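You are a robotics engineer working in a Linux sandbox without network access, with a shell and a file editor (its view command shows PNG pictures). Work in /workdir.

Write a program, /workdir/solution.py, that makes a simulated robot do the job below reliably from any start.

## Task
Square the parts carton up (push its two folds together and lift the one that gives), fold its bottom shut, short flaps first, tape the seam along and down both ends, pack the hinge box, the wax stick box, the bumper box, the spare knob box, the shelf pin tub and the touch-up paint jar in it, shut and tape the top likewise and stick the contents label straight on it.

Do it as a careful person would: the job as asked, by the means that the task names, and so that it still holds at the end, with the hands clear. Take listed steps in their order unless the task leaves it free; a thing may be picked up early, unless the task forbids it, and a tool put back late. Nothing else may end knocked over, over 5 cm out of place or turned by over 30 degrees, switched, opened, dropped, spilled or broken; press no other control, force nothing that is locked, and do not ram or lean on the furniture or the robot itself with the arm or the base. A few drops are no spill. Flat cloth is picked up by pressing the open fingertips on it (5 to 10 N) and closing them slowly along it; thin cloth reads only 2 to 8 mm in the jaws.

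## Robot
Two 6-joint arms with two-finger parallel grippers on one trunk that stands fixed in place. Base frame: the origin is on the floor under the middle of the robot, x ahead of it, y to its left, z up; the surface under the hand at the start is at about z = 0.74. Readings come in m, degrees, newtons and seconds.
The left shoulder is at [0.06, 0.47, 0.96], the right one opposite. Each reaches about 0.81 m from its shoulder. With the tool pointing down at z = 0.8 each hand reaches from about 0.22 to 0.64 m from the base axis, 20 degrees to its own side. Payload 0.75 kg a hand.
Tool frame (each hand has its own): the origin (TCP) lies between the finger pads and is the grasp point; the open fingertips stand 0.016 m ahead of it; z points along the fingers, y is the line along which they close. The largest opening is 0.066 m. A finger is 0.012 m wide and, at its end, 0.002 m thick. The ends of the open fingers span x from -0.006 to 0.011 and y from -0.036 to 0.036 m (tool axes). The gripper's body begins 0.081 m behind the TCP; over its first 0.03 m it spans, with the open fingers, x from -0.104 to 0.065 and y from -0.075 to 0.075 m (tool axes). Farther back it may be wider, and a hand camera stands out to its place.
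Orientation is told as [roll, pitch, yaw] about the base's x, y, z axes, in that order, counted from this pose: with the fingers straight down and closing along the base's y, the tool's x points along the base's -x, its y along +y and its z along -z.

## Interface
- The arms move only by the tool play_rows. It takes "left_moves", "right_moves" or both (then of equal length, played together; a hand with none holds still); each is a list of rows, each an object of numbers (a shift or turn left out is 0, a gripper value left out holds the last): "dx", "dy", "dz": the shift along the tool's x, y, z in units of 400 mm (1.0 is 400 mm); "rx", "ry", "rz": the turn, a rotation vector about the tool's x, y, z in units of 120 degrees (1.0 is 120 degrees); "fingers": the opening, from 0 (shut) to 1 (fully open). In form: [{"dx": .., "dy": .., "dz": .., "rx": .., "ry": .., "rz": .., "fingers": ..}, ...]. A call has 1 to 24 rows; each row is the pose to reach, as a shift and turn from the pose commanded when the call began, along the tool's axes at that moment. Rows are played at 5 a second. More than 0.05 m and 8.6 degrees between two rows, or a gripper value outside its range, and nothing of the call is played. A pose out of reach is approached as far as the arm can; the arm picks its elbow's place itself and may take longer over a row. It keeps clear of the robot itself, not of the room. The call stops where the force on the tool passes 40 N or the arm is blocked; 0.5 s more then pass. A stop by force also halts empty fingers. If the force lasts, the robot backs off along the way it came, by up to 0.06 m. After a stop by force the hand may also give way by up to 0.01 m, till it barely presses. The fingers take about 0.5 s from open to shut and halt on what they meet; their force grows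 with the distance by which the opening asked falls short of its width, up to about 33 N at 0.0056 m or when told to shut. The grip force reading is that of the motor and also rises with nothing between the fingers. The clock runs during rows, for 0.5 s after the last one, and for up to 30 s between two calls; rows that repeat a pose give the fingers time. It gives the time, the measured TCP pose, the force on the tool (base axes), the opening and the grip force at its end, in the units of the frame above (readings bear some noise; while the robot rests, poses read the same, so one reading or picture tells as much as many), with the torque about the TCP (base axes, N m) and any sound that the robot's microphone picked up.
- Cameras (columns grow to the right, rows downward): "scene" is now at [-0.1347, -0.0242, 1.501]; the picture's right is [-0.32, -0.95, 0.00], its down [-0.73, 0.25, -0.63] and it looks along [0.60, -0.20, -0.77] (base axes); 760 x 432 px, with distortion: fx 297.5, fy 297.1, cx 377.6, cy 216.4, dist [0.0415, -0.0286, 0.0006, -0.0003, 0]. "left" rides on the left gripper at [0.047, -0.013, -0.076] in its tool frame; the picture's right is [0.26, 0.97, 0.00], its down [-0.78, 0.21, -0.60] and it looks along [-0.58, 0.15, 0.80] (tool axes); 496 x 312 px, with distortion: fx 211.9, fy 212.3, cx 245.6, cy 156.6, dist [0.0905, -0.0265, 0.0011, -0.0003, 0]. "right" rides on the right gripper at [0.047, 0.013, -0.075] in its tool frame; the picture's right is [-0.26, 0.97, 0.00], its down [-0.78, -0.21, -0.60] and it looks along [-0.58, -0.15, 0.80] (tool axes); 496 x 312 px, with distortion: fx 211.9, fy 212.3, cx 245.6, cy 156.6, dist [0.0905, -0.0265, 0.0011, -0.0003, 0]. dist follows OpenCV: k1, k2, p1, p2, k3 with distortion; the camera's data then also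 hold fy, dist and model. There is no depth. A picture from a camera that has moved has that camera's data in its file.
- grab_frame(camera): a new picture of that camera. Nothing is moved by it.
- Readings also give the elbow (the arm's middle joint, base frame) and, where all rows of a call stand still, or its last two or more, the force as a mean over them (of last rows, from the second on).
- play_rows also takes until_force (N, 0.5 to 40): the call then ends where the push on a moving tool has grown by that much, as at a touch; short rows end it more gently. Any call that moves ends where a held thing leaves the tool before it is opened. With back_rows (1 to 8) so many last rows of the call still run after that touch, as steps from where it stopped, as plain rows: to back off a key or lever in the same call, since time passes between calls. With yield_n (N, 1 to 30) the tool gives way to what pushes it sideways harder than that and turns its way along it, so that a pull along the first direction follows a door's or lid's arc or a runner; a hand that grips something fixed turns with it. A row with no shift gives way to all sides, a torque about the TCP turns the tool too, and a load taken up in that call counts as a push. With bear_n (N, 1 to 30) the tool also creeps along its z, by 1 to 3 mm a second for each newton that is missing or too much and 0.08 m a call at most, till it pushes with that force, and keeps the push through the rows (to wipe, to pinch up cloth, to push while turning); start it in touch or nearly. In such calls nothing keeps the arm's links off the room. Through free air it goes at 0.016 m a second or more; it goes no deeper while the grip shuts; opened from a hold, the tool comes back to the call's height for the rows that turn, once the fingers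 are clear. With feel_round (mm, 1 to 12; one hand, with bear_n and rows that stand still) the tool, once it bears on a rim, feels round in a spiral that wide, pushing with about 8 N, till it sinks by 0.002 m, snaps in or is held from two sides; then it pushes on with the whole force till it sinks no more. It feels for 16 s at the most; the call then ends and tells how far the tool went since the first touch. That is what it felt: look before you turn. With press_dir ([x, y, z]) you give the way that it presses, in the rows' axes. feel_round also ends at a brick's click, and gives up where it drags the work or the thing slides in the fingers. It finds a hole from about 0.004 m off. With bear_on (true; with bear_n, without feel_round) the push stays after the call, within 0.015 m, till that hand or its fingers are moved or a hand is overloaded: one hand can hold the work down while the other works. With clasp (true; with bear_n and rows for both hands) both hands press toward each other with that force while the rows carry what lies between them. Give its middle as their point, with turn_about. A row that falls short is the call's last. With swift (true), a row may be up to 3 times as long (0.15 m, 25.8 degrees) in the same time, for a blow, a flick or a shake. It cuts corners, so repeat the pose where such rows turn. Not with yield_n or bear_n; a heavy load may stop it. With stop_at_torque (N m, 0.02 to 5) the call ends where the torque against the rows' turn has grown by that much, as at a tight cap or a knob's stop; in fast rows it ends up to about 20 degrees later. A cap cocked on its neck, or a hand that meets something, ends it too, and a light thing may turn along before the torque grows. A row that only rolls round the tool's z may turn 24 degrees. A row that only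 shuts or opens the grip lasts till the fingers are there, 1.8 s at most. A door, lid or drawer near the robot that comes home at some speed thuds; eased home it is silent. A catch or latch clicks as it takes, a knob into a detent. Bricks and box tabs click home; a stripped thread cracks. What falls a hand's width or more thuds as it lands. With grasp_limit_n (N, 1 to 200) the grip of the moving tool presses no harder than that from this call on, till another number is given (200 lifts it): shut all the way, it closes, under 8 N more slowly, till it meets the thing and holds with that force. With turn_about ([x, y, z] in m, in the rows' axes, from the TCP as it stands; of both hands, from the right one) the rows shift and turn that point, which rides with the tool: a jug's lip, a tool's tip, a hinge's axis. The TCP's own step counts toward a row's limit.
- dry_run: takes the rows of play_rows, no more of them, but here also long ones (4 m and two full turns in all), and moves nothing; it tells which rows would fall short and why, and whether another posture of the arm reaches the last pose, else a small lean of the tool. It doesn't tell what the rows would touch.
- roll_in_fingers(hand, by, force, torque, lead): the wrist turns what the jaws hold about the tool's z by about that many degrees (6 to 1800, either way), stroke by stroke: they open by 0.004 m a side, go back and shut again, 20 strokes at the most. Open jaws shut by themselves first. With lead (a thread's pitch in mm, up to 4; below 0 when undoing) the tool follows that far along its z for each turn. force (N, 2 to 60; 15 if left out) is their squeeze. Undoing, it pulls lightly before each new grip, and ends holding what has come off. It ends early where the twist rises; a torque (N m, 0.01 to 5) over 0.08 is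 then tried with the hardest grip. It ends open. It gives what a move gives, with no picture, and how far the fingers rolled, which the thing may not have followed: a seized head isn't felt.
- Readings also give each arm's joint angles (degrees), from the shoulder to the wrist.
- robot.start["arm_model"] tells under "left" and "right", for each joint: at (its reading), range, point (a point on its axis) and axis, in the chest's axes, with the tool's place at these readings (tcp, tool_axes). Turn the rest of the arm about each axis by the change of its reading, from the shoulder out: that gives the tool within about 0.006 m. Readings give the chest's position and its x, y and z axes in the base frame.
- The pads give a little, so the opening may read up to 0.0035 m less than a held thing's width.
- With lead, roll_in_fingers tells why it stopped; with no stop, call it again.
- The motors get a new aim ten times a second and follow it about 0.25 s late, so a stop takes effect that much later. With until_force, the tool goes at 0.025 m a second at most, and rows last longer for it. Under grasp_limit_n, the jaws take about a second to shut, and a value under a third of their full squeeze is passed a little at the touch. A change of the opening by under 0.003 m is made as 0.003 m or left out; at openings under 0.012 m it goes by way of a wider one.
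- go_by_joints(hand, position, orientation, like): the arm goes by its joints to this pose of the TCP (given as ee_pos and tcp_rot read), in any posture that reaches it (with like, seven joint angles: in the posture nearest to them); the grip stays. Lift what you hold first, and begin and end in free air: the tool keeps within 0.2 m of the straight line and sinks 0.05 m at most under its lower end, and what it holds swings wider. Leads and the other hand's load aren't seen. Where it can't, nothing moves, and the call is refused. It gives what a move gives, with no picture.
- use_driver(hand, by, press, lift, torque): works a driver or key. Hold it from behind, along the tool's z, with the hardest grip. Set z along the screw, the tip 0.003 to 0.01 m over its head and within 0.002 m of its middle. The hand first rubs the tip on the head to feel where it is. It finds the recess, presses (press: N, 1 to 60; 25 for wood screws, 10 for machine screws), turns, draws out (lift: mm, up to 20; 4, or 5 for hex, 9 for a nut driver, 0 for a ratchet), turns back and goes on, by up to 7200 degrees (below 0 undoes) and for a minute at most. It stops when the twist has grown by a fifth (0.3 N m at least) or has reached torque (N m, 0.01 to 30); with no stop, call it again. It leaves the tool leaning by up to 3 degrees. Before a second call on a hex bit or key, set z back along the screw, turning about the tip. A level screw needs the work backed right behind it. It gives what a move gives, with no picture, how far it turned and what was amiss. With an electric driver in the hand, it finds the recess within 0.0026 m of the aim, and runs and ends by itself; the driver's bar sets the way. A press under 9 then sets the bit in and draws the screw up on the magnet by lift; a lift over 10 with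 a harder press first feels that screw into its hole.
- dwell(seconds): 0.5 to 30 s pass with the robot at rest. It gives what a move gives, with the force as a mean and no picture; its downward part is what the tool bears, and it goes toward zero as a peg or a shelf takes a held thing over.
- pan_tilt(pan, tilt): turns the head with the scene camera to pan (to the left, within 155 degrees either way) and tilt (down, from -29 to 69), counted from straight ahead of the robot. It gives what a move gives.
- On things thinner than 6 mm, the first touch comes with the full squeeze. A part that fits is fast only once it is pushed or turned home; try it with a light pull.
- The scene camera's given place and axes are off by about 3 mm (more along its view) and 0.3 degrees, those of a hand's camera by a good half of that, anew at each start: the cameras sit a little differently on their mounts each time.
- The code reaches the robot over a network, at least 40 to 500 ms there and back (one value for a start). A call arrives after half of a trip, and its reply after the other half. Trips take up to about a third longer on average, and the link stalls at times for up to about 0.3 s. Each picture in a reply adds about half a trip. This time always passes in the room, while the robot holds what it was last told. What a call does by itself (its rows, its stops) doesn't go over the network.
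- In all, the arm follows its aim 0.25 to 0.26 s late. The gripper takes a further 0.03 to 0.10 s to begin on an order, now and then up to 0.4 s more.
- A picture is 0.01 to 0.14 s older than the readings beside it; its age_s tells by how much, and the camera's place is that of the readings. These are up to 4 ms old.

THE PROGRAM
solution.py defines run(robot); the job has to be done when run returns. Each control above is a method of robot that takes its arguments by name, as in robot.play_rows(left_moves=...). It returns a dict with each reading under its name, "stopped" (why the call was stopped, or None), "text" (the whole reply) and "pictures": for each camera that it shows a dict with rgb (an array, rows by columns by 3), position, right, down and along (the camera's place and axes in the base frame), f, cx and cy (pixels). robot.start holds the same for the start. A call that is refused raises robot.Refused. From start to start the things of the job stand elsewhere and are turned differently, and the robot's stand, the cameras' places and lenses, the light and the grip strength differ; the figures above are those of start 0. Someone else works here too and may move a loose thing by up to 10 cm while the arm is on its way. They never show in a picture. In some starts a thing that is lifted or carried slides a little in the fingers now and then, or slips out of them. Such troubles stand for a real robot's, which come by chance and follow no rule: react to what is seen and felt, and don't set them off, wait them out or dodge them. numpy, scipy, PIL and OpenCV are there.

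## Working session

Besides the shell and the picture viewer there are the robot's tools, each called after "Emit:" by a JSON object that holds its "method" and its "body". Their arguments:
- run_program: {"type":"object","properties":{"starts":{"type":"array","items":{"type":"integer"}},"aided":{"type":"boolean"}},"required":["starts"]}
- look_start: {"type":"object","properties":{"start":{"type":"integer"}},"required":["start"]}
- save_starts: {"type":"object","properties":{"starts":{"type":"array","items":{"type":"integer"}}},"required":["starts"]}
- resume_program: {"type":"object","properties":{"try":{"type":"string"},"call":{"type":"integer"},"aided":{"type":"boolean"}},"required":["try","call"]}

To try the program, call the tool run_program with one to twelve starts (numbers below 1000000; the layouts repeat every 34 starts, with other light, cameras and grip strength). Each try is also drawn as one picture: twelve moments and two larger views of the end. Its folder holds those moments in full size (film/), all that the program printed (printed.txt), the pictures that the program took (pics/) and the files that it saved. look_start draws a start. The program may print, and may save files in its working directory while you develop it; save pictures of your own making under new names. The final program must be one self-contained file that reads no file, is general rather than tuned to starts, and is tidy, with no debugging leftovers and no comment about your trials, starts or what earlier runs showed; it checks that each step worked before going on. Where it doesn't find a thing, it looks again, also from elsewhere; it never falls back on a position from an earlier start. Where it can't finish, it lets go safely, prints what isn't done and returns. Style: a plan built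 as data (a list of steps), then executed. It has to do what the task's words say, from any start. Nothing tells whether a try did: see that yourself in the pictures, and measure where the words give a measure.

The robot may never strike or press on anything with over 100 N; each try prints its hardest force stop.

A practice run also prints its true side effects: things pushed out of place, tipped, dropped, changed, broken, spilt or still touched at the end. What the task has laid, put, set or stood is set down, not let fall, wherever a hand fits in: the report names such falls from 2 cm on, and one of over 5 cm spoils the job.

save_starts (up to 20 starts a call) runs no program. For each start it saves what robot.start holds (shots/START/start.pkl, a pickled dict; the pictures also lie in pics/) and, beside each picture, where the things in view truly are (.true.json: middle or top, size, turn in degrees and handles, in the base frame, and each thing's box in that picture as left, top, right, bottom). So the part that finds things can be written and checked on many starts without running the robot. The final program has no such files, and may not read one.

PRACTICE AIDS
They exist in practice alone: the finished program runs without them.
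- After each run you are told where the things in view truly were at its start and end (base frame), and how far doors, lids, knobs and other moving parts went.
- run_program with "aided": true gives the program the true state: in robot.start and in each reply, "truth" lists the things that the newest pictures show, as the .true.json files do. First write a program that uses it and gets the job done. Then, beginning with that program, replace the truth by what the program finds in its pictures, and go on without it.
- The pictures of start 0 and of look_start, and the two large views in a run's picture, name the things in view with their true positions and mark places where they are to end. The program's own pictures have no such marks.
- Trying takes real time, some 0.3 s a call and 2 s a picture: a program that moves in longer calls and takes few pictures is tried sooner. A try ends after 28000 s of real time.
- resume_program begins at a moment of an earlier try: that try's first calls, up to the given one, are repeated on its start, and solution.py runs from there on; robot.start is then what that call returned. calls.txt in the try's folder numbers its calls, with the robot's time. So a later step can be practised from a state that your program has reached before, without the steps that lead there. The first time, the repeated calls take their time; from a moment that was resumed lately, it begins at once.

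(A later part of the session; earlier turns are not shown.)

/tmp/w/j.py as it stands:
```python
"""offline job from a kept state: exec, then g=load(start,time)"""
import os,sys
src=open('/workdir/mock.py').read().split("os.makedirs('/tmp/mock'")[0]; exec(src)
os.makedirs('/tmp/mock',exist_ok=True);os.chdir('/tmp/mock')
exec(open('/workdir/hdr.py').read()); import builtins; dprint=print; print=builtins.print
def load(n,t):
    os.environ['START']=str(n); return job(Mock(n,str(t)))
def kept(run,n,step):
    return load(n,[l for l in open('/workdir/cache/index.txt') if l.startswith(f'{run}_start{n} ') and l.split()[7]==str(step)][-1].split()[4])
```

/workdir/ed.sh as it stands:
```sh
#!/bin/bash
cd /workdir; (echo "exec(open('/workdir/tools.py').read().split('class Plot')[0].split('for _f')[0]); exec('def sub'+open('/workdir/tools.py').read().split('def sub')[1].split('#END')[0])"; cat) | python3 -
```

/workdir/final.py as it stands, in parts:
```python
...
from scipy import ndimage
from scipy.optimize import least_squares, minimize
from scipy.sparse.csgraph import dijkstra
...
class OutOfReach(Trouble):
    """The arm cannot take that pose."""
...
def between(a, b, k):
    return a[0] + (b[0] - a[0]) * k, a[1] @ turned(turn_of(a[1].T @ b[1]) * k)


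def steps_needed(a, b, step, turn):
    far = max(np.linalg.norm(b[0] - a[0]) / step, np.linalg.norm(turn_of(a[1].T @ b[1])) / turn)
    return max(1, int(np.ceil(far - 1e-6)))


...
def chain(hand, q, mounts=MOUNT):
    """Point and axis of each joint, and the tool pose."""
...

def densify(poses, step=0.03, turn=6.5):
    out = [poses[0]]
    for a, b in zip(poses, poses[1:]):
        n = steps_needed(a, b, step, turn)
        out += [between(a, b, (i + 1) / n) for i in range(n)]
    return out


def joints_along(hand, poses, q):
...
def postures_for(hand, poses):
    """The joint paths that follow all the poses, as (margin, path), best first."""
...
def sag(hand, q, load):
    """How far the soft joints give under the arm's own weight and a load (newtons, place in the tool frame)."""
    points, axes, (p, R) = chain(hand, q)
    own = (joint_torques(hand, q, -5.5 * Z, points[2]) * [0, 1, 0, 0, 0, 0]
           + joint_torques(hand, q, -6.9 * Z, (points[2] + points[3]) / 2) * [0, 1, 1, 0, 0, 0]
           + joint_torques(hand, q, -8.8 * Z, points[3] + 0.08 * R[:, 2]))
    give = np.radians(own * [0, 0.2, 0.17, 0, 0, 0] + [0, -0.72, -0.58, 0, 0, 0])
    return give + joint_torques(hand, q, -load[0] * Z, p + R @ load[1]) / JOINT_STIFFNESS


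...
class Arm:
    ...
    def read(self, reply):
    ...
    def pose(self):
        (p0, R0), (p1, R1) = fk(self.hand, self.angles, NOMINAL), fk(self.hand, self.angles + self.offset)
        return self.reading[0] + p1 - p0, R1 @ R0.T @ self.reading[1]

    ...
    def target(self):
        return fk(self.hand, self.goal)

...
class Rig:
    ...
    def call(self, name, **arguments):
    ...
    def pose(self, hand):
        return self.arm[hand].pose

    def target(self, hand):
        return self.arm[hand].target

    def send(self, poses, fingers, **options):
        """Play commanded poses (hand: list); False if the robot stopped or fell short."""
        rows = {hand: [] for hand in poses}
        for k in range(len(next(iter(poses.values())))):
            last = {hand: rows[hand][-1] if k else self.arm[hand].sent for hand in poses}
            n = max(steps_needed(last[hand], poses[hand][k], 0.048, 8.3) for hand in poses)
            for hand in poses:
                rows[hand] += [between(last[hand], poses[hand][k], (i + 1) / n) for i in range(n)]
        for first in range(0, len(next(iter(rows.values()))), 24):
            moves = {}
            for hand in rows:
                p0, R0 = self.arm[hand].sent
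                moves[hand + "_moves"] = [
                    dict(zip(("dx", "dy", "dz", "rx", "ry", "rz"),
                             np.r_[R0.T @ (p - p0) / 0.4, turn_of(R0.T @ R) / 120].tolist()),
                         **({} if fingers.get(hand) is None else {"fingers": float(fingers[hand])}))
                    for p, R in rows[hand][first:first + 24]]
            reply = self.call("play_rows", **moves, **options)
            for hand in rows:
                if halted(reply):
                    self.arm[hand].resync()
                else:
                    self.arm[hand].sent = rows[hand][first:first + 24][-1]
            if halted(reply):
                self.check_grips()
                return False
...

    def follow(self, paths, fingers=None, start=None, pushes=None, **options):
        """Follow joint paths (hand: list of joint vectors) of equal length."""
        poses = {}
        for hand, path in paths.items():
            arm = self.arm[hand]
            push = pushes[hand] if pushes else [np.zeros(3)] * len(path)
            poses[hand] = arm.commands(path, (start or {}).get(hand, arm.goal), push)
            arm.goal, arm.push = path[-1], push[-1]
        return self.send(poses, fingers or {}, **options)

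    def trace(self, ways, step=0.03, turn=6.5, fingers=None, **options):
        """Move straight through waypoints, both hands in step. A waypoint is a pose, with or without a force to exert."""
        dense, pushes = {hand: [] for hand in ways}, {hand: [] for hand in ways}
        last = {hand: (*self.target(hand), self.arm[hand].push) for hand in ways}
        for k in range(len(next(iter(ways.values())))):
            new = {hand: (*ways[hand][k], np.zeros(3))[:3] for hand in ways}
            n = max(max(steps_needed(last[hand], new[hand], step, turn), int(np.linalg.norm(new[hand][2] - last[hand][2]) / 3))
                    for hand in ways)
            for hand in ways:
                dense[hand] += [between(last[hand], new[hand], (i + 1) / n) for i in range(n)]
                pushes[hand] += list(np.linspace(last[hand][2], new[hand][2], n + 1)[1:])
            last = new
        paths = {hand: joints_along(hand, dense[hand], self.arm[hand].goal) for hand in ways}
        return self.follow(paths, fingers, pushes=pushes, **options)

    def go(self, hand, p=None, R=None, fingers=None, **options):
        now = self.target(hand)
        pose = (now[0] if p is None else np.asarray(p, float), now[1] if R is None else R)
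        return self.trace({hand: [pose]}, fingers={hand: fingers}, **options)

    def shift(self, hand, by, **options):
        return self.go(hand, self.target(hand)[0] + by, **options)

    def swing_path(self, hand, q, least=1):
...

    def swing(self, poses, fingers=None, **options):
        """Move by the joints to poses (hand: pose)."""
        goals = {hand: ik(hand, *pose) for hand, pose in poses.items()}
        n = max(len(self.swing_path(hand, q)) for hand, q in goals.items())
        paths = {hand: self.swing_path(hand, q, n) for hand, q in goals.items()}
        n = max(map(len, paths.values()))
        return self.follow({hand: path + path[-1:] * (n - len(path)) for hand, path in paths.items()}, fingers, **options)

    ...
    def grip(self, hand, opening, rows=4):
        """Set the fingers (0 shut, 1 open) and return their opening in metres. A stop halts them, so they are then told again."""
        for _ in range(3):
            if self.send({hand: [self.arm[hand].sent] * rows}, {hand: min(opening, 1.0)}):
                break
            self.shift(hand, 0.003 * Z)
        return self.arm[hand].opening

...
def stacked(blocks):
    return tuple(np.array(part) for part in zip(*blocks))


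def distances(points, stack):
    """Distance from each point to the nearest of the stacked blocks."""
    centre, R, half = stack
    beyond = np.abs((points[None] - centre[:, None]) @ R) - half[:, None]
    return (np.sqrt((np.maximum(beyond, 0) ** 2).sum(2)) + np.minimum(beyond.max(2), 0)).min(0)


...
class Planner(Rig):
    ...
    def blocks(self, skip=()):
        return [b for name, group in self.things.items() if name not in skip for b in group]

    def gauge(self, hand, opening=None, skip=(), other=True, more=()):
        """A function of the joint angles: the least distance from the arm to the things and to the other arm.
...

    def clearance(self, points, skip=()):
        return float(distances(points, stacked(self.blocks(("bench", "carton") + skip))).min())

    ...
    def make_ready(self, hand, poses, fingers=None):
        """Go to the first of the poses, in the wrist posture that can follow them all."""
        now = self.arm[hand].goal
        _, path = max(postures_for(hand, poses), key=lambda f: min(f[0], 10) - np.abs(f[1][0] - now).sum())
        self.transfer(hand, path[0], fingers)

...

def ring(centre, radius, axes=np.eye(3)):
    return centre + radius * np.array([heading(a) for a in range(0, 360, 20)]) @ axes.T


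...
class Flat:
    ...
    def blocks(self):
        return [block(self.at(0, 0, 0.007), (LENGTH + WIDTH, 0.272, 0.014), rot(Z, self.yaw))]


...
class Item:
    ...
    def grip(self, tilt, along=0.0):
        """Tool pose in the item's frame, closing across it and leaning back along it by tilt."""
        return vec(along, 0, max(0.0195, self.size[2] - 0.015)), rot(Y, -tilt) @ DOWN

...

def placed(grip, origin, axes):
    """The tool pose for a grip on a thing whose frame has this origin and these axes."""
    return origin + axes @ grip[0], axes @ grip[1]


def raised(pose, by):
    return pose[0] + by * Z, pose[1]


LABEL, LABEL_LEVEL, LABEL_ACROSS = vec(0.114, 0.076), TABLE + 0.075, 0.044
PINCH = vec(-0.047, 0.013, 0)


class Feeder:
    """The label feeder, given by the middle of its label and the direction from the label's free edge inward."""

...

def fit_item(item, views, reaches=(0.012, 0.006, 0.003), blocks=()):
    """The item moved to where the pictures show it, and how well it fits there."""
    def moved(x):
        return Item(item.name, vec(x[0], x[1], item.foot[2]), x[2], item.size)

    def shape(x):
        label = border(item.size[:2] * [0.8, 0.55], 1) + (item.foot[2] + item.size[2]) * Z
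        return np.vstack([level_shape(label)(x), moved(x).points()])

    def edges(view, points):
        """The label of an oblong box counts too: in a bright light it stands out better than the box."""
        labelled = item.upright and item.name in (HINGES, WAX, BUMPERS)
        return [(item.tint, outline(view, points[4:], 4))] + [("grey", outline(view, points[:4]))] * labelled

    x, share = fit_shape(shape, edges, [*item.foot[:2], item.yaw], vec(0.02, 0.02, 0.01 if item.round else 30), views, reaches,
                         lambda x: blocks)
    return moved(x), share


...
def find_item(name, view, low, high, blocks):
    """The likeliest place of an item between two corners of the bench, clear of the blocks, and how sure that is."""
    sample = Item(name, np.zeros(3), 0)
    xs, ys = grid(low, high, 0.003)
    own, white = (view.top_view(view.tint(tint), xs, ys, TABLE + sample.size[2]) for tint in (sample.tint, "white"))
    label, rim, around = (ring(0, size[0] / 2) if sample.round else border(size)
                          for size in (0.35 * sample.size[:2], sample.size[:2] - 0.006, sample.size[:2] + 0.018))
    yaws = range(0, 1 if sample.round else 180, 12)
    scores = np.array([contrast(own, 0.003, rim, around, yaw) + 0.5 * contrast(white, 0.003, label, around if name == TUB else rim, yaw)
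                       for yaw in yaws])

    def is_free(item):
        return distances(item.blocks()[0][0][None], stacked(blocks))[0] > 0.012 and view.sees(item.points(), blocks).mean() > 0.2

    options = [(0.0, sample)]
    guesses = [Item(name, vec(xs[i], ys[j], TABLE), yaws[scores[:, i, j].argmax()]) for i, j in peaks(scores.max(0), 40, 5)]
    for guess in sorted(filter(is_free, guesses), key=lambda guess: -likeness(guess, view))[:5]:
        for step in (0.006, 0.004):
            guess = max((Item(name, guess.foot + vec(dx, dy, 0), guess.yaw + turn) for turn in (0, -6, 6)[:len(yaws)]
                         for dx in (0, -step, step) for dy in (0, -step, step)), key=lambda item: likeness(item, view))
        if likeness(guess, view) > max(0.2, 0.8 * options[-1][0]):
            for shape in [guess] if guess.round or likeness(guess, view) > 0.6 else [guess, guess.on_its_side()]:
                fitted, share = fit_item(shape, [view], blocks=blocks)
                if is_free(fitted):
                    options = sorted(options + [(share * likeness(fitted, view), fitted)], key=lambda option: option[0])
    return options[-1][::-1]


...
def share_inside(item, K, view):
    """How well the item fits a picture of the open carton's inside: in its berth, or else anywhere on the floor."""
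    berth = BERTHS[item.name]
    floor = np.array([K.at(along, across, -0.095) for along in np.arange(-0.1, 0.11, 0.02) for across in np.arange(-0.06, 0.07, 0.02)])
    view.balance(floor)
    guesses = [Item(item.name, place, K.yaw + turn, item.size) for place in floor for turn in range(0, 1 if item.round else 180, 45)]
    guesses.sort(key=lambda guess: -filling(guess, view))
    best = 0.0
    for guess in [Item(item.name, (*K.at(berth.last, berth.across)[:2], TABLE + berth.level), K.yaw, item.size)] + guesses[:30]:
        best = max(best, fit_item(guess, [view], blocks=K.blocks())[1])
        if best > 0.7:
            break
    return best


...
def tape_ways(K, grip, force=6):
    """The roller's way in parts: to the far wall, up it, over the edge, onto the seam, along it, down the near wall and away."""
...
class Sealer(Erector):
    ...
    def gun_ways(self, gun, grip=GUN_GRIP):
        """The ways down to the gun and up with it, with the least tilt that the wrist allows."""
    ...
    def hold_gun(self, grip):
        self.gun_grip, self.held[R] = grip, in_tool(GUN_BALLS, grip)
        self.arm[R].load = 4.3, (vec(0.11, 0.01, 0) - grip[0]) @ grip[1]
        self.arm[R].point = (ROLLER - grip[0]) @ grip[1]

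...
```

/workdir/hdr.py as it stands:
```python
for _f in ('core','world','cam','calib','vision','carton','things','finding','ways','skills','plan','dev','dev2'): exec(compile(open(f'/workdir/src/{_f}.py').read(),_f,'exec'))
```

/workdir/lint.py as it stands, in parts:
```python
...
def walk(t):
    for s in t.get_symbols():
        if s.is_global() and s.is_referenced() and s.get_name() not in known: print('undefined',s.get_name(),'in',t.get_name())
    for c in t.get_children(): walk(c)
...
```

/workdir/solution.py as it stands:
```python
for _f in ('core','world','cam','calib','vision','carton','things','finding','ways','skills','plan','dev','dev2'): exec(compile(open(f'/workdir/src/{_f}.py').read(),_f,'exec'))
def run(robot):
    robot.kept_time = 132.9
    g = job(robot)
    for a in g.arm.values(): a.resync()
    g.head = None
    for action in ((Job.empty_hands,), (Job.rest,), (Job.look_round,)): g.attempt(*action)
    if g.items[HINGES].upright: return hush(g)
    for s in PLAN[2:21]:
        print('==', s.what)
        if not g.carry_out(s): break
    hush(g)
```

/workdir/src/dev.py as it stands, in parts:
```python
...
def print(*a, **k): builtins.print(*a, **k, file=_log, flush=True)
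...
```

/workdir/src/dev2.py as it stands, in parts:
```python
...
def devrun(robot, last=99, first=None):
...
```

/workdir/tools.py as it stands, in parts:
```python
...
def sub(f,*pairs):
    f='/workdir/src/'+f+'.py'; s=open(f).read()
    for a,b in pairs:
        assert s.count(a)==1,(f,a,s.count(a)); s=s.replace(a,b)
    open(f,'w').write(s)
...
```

```bash
cd /workdir && ./ed.sh <<'E'
sub('world',('''    def view_from(self, hand, eye, point):''','''    def glide(self, hand, pose):
        """If there is room, carry what the hand holds to the pose by a low way: straight, or bowed toward the robot."""
        start, room = self.target(hand), self.gauge(hand)
        p, R = between(start, pose, 0.5)
        for back in (0, 0.03, 0.06, 0.09, 0.12):
            way = [(p - back * X, R), pose[:2]]
            try:
                path = joints_along(hand, densify([start] + way), self.arm[hand].goal)
            except OutOfReach:
                continue
            if min(map(joint_margin, path)) > 3 and min(map(room, path)) > 0.018:
                print('  glide', back)  # DEV
                self.trace({hand: way})
                return

    def view_from(self, hand, eye, point):'''))
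sub('skills',('''        self.make_ready(R, sum(tape_ways(K, self.gun_grip), []))
''','''        way = sum(tape_ways(K, self.gun_grip), [])
        self.glide(R, way[0])
        self.make_ready(R, way)
'''))
E
cat > /tmp/w/t93.py <<'E'
exec(open('/tmp/w/j.py').read())
out=builtins.print; LOG=[]; print=lambda *a,**k:LOG.append(a)
for run,n in [('098',n) for n in range(141,151)]+[('093',n) for n in (112,113,114,115,117,118,119,120,136,137,138,140)]+[('092',n) for n in range(102,113)]:
  s=''
  for st in (10,20):
    try: g=kept(run,n,st)
    except Exception: continue
    K=g.carton; down,up=g.gun_ways(g.gun); _,path=postures_for(R,down+up)[0]; g.arm[R].goal=path[-1]; g.arm[R].opening=.022; g.arm[L].goal=ik(L,*REST[L])
    del g.things['gun']; g.hold_gun(GUN_GRIP); way=sum(tape_ways(K,GUN_GRIP),[]); LOG.clear(); g.trace=lambda *a:0
    g.glide(R,way[0]); s+=str(LOG)
  out(n,s)
E
python3 /tmp/w/t93.py 2>&1 | tail -50 | tr -d "(',)" | tr '\n' ';'
```

```text
141 [  glide 0.06][  glide 0.03];142 [  glide 0.03][  glide 0];143 [][];144 [  glide 0][  glide 0];145 [][  glide 0];146 [  glide 0][  glide 0];147 [][];148 [  glide 0][  glide 0];149 [  glide 0][  glide 0];150 [][];112 ;113 ;114 ;115 ;117 [  glide 0][  glide 0];118 [  glide 0][  glide 0];119 [  glide 0][  glide 0];120 [][];136 [  glide 0][  glide 0];137 [  glide 0][  glide 0];138 [  glide 0.09][  glide 0.09];140 [  glide 0][  glide 0];102 [  glide 0][  glide 0];103 [  glide 0][  glide 0];104 [  glide 0.09][  glide 0.09];105 [][];106 [  glide 0][  glide 0];107 ;108 ;109 ;110 [  glide 0][  glide 0];111 [][  glide 0];112 [  glide 0][  glide 0];
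```

```bash
cd /workdir && ./ed.sh <<'E'
sub('world',('''for back in (0, 0.03, 0.06, 0.09, 0.12):
            way = [(p - back * X, R), pose[:2]]''','''for up, back in product((0, 0.05, 0.1), (0, 0.04, -0.04, 0.08, 0.12)):
            way = [(p + up * Z - back * X, R), pose[:2]]'''),("print('  glide', back)","print('  glide', up, back)"),('straight, or bowed toward the robot.','straight, or bowed a little.'))
E
python3 /tmp/w/t93.py 2>&1 | tail -50 | tr -d "(',)" | sed 's/  glide //g' | tr '\n' ';'
```

```text
141 [0 0.08][0 0.04];142 [0 0.04][0 0];143 [0 -0.04][0 -0.04];144 [0 0][0 0];145 [0 -0.04][0 0];146 [0 0][0 0];147 [][0.05 0];148 [0 0][0 0];149 [0 0][0 0];150 [][];112 ;113 ;114 ;115 ;117 [0 0][0 0];118 [0 0][0 0];119 [0 0][0 0];120 [][];136 [0 0][0 0];137 [0 0][0 0];138 [0 0.08][0 0.08];140 [0 0][0 0];102 [0 0][0 0];103 [0 0][0 0];104 [0 0.08][0 0.08];105 [][];106 [0 0][0 0];107 ;108 ;109 ;110 [0 0][0 0];111 [0.1 -0.04][0 0];112 [0 0][0 0];
```

```bash
cd /workdir && ./ed.sh <<'E'
sub('plan',('''        try:
            action(self, *arguments)
        except (Trouble, self.robot.Refused) as trouble:
            print("Trouble:", trouble)
''','''        """Whatever goes wrong in an action, the job must get the chance to let go safely."""
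        try:
            action(self, *arguments)
        except Exception as trouble:
            print("Trouble:", trouble if isinstance(trouble, Trouble) else repr(trouble))
            if not isinstance(trouble, Trouble): import traceback; print('CRASH', traceback.format_exc()); builtins.print('CRASH', repr(trouble))  # DEV
'''))
sub('finding',('''    """The instruction card that stands behind the marked place, as a block that begins at its lower edge."""''',
'''    """A block to keep clear of: the instruction card from its lower edge on or, if that is hidden, all behind the marked place."""'''))
sub('skills',('''                          self.squaring_ratings, 0.012)
''','''                               self.squaring_ratings, 0.012)
        if goal is None:
            raise OutOfReach("there is no place for the flat carton that both hands can reach")
'''))
E
python3 build.py; cat > /tmp/w/unused.py <<'E'
import ast,re,collections
s=open('/workdir/final.py').read(); t=ast.parse(s); words=collections.Counter(re.findall(r'[A-Za-z_]\w*',s))
for n in ast.walk(t):
    if isinstance(n,(ast.FunctionDef,ast.ClassDef)) and words[n.name]<2: print('unused def',n.name)
    if isinstance(n,ast.FunctionDef):
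        st=[x.id for x in ast.walk(n) if isinstance(x,ast.Name) and isinstance(x.ctx,ast.Store)]+[a.arg for a in n.args.args]
        ld={x.id for x in ast.walk(n) if isinstance(x,ast.Name) and isinstance(x.ctx,ast.Load)}
        u=[x for x in set(st) if x not in ld and x not in('_','self')]
        if u: print('unused local',n.name,u)
    if isinstance(n,ast.Attribute) and isinstance(n.ctx,ast.Store) and not any(isinstance(m,ast.Attribute) and m.attr==n.attr and isinstance(m.ctx,ast.Load) for m in ast.walk(t)): print('unused attr',n.attr)
for n in t.body:
    if isinstance(n,ast.Assign):
        for x in ast.walk(n):
            if isinstance(x,ast.Name) and isinstance(x.ctx,ast.Store) and words[x.id]<2: print('unused global',x.id)
    if isinstance(n,(ast.Import,ast.ImportFrom)):
        for a in n.names:
            if words[a.asname or a.name]<2: print('unused import',a.name)
print(collections.Counter(min(len(l)//10*10,150) for l in s.split('\n') if len(l)>=120))
E
python3 /tmp/w/unused.py; grep -n "print(" final.py; grep -n "#" final.py | grep -v "# -----"
```

```text
look 4 shape to the pictures. PLAN, at the end, lists the steps; each one looks before it acts and checks what it has done.
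2751 lines 132692 bytes
unused local sag ['axes']
unused import minimize
Counter({120: 78, 130: 40, 140: 17})
2545:            print("Looking into the carton, as", trouble)
2703:            print("Trouble:", trouble if isinstance(trouble, Trouble) else repr(trouble))
2751:    print("Not done: " + "; ".join(dict.fromkeys(step.what for step in left)) if left else "The carton is packed, taped and labelled.")
102:MOUNT = dict(NOMINAL)  # where the shoulders truly are; set by the calibration
908:# A tint is the least of some sums of a pixel's redness, blueness and lightness, counted from those of the bench, and one.
1090:# The dark lines on the flat carton: the slots between its flaps, its creases and the edges that face the robot.
```

```bash
cd /workdir && cat > /tmp/w/unused2.py <<'E'
import ast
t=ast.parse(open('/workdir/final.py').read())
calls=[n for n in ast.walk(t) if isinstance(n,ast.Call)]
nm=lambda c:c.func.id if isinstance(c.func,ast.Name) else c.func.attr if isinstance(c.func,ast.Attribute) else None
for c in [t]+[n for n in ast.walk(t) if isinstance(n,ast.ClassDef)]:
  for f in c.body:
    if not isinstance(f,ast.FunctionDef): continue
    a=[x.arg for x in f.args.args if x.arg!='self']; name=c.name if f.name=='__init__' else f.name; cs=[k for k in calls if nm(k)==name]
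    for i in range(len(a)-len(f.args.defaults),len(a)):
        if not any(len(k.args)>i or any(isinstance(x,ast.Starred) for x in k.args) or any(w.arg in(a[i],None) for w in k.keywords) for k in cs): print(name,a[i],len(cs))
    if f.args.kwarg: print(name,'**',{w.arg for k in cs for w in k.keywords}-set(a))
E
python3 /tmp/w/unused2.py; grep -n "self.shift\|\.swing(" final.py
```

```text
densify step 2
densify turn 2
ring axes 9
fit_item reaches 2
call ** {None, 'hand', 'position', 'camera', 'orientation', 'seconds', 'pan', 'tilt', 'like'}
send ** {None}
follow ** {None}
trace ** {None}
go ** {None, 'step'}
shift ** set()
swing ** set()
clearance skip 7
442:            self.shift(hand, 0.003 * Z)
1849:        self.swing(REST, {L: 1, R: 1})
1854:                self.swing({hand: (vec(*p), aim(*angles))})
1857:            self.swing({hand: REST[hand]})
```

```bash
cd /workdir && ./ed.sh <<'E'
sub('core',('from scipy.optimize import least_squares, minimize','from scipy.optimize import least_squares'),
('''def densify(poses, step=0.03, turn=6.5):''','''def densify(poses):'''),('''        n = steps_needed(a, b, step, turn)
        out +=''','''        n = steps_needed(a, b, 0.03, 6.5)
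        out +='''),
('points, axes, (p, R) = chain(hand, q)\n    own','points, _, (p, R) = chain(hand, q)\n    own'),
('def send(self, poses, fingers, **options):','def send(self, poses, fingers):'),('self.call("play_rows", **moves, **options)','self.call("play_rows", **moves)'),
('pushes=None, **options):','pushes=None):'),('self.send(poses, fingers or {}, **options)','self.send(poses, fingers or {})'),
('turn=6.5, fingers=None, **options):','turn=6.5, fingers=None):'),('pushes=pushes, **options)','pushes=pushes)'),
('''    def go(self, hand, p=None, R=None, fingers=None, **options):
        now = self.target(hand)
        pose = (now[0] if p is None else np.asarray(p, float), now[1] if R is None else R)
        return self.trace({hand: [pose]}, fingers={hand: fingers}, **options)

    def shift(self, hand, by, **options):
        return self.go(hand, self.target(hand)[0] + by, **options)
''','''    def go(self, hand, p, R=None, fingers=None, step=0.03):
        return self.trace({hand: [(p, self.target(hand)[1] if R is None else R)]}, step, fingers={hand: fingers})
'''),('self.shift(hand, 0.003 * Z)','self.go(hand, *raised(self.target(hand), 0.003))'),
('def swing(self, poses, fingers=None, **options):','def swing(self, poses, fingers=None):'),('for hand, path in paths.items()}, fingers, **options)','for hand, path in paths.items()}, fingers)'),
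('''def steps_needed(''','''def raised(pose, by):
    return pose[0] + by * Z, pose[1]


def placed(grip, origin, axes):
    """The tool pose for a grip on a thing whose frame has this origin and these axes."""
    return origin + axes @ grip[0], axes @ grip[1]


def steps_needed('''))
sub('things',('''def placed(grip, origin, axes):
    """The tool pose for a grip on a thing whose frame has this origin and these axes."""
    return origin + axes @ grip[0], axes @ grip[1]


def raised(pose, by):
    return pose[0] + by * Z, pose[1]


''',''))
sub('vision',('def ring(centre, radius, axes=np.eye(3)):','def ring(centre, radius):'),('for a in range(0, 360, 20)]) @ axes.T','for a in range(0, 360, 20)])'))
sub('finding',('def fit_item(item, views, reaches=(0.012, 0.006, 0.003), blocks=()):','def fit_item(item, views, blocks):'),
('''else 30), views, reaches,
                         lambda x: blocks)''','''else 30), views,
                         (0.012, 0.006, 0.003), lambda x: blocks)'''),('fit_item(shape, [view], blocks=blocks)','fit_item(shape, [view], blocks)'),('fit_item(guess, [view], blocks=K.blocks())','fit_item(guess, [view], K.blocks())'))
sub('world',('''    def clearance(self, points, skip=()):
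        return float(distances(points, stacked(self.blocks(("bench", "carton") + skip))).min())''','''    def clearance(self, points):
        return float(distances(points, stacked(self.blocks(("bench", "carton")))).min())'''))
E
grep -n "self.go(" src/*.py | grep -v "old_\|steps" | cut -c1-170; python3 build.py; python3 /tmp/w/unused.py; python3 lint.py
```

```text
src/core.py:440:            self.go(hand, *raised(self.target(hand), 0.003))
src/skills.py:184:        self.go(hand, *near, fingers=seen.fingers(0.02 + slant))
src/skills.py:186:        if not self.go(hand, *at, step=0.012):
src/skills.py:187:            self.go(hand, *raised(at, 0.004), step=0.012)
src/skills.py:195:            self.go(hand, *up)
src/skills.py:199:        self.go(hand, *up, step=0.02)
src/skills.py:210:        if not any(self.go(hand, *raised(pose, up), step=0.007) for up in (0, 0.004, 0.009)):
src/skills.py:211:            self.go(hand, *raised(pose, 0.016), step=0.007)
src/skills.py:216:        self.go(hand, *raised(at, 0.015))
src/skills.py:533:        self.go(R, *near)
src/skills.py:535:        self.go(R, *at, step=0.015)
src/skills.py:540:            self.go(R, *above)
src/skills.py:570:        self.go(R, *raised(up[-2], 0.015))
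src/skills.py:754:        self.go(L, *way[0])
src/skills.py:757:            if not self.go(L, *pose, step=0.012) or self.lag(L) > 0.016:
src/skills.py:759:                self.go(L, vec(*self.target(L)[0][:2], way[0][0][2]), step=0.015)
src/skills.py:779:        self.go(L, *raised(way[-1], 0.03), step=0.012)
src/skills.py:780:        self.go(L, *raised(way[-1], way[0][0][2] - way[-1][0][2]))
src/skills.py:809:        self.go(L, *near)
src/skills.py:811:        self.go(L, *at, step=0.01)
src/skills.py:834:        self.go(L, *way[1])
look 4 shape to the pictures. PLAN, at the end, lists the steps; each one looks before it acts and checks what it has done.
2746 lines 132313 bytes
Counter({120: 76, 130: 40, 140: 17})
no attribute sum return errors(x), {camera: sum(g.sum() > 12 for g, shot in zip(good, shots) if s
lint done
```

```bash
cd /workdir && cat hdr.py - > solution.py <<'E'
def run(robot): devrun(robot)
E
T=30 python3 mock.py 13 559.1 > /tmp/m.txt 2>&1; grep -c . /tmp/m.txt; grep -n "CRASH\|Trouble\|FAILED\|mock ok\|glide" /tmp/m.txt | head; T=30 python3 mock.py 141 $(grep "098_start141 .* 1 find" cache/index.txt | awk '{print $5}') > /tmp/m2.txt 2>&1; grep -n "CRASH\|Trouble\|FAILED\|mock ok\|== " /tmp/m2.txt | head -20; cp final.py solution.py; cp final.py /tmp/w/final_v1.py
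```

```text
31
31:mock ok
3:== 6 set the items aside t=-1 real 11
7:== 7 set the items aside t=-1 real 13
14:== 8 square the carton up t=-1 real 19
17:Trouble: the flat carton does not slide to its place
20:Trouble: the flat carton does not slide to its place
23:Trouble: the flat carton does not slide to its place
26:Trouble: the flat carton does not slide to its place
29:Trouble: the flat carton does not slide to its place
30:FAILED 8
31:FAILED square the carton up
32:mock ok
```

```bash
cd /workdir && grep -n "glide\|CRASH\|Trouble" /tmp/mock/log.txt | head -3; cat /tmp/m.txt | cut -c1-100 | head -12; cat hdr.py - > solution.py <<'E'
def run(robot): devrun(robot)
E
```

```text
69:Trouble: the flat carton does not slide to its place
94:Trouble: the flat carton does not slide to its place
119:Trouble: the flat carton does not slide to its place
716 no truth
717 no truth
718 no truth
719 no truth
721 no truth
722 no truth
  gun grip [0.056 0.    0.003] [ 0. -2.  0.] 1
730 no truth
731 no truth
732 no truth
733 no truth
736 no truth
```

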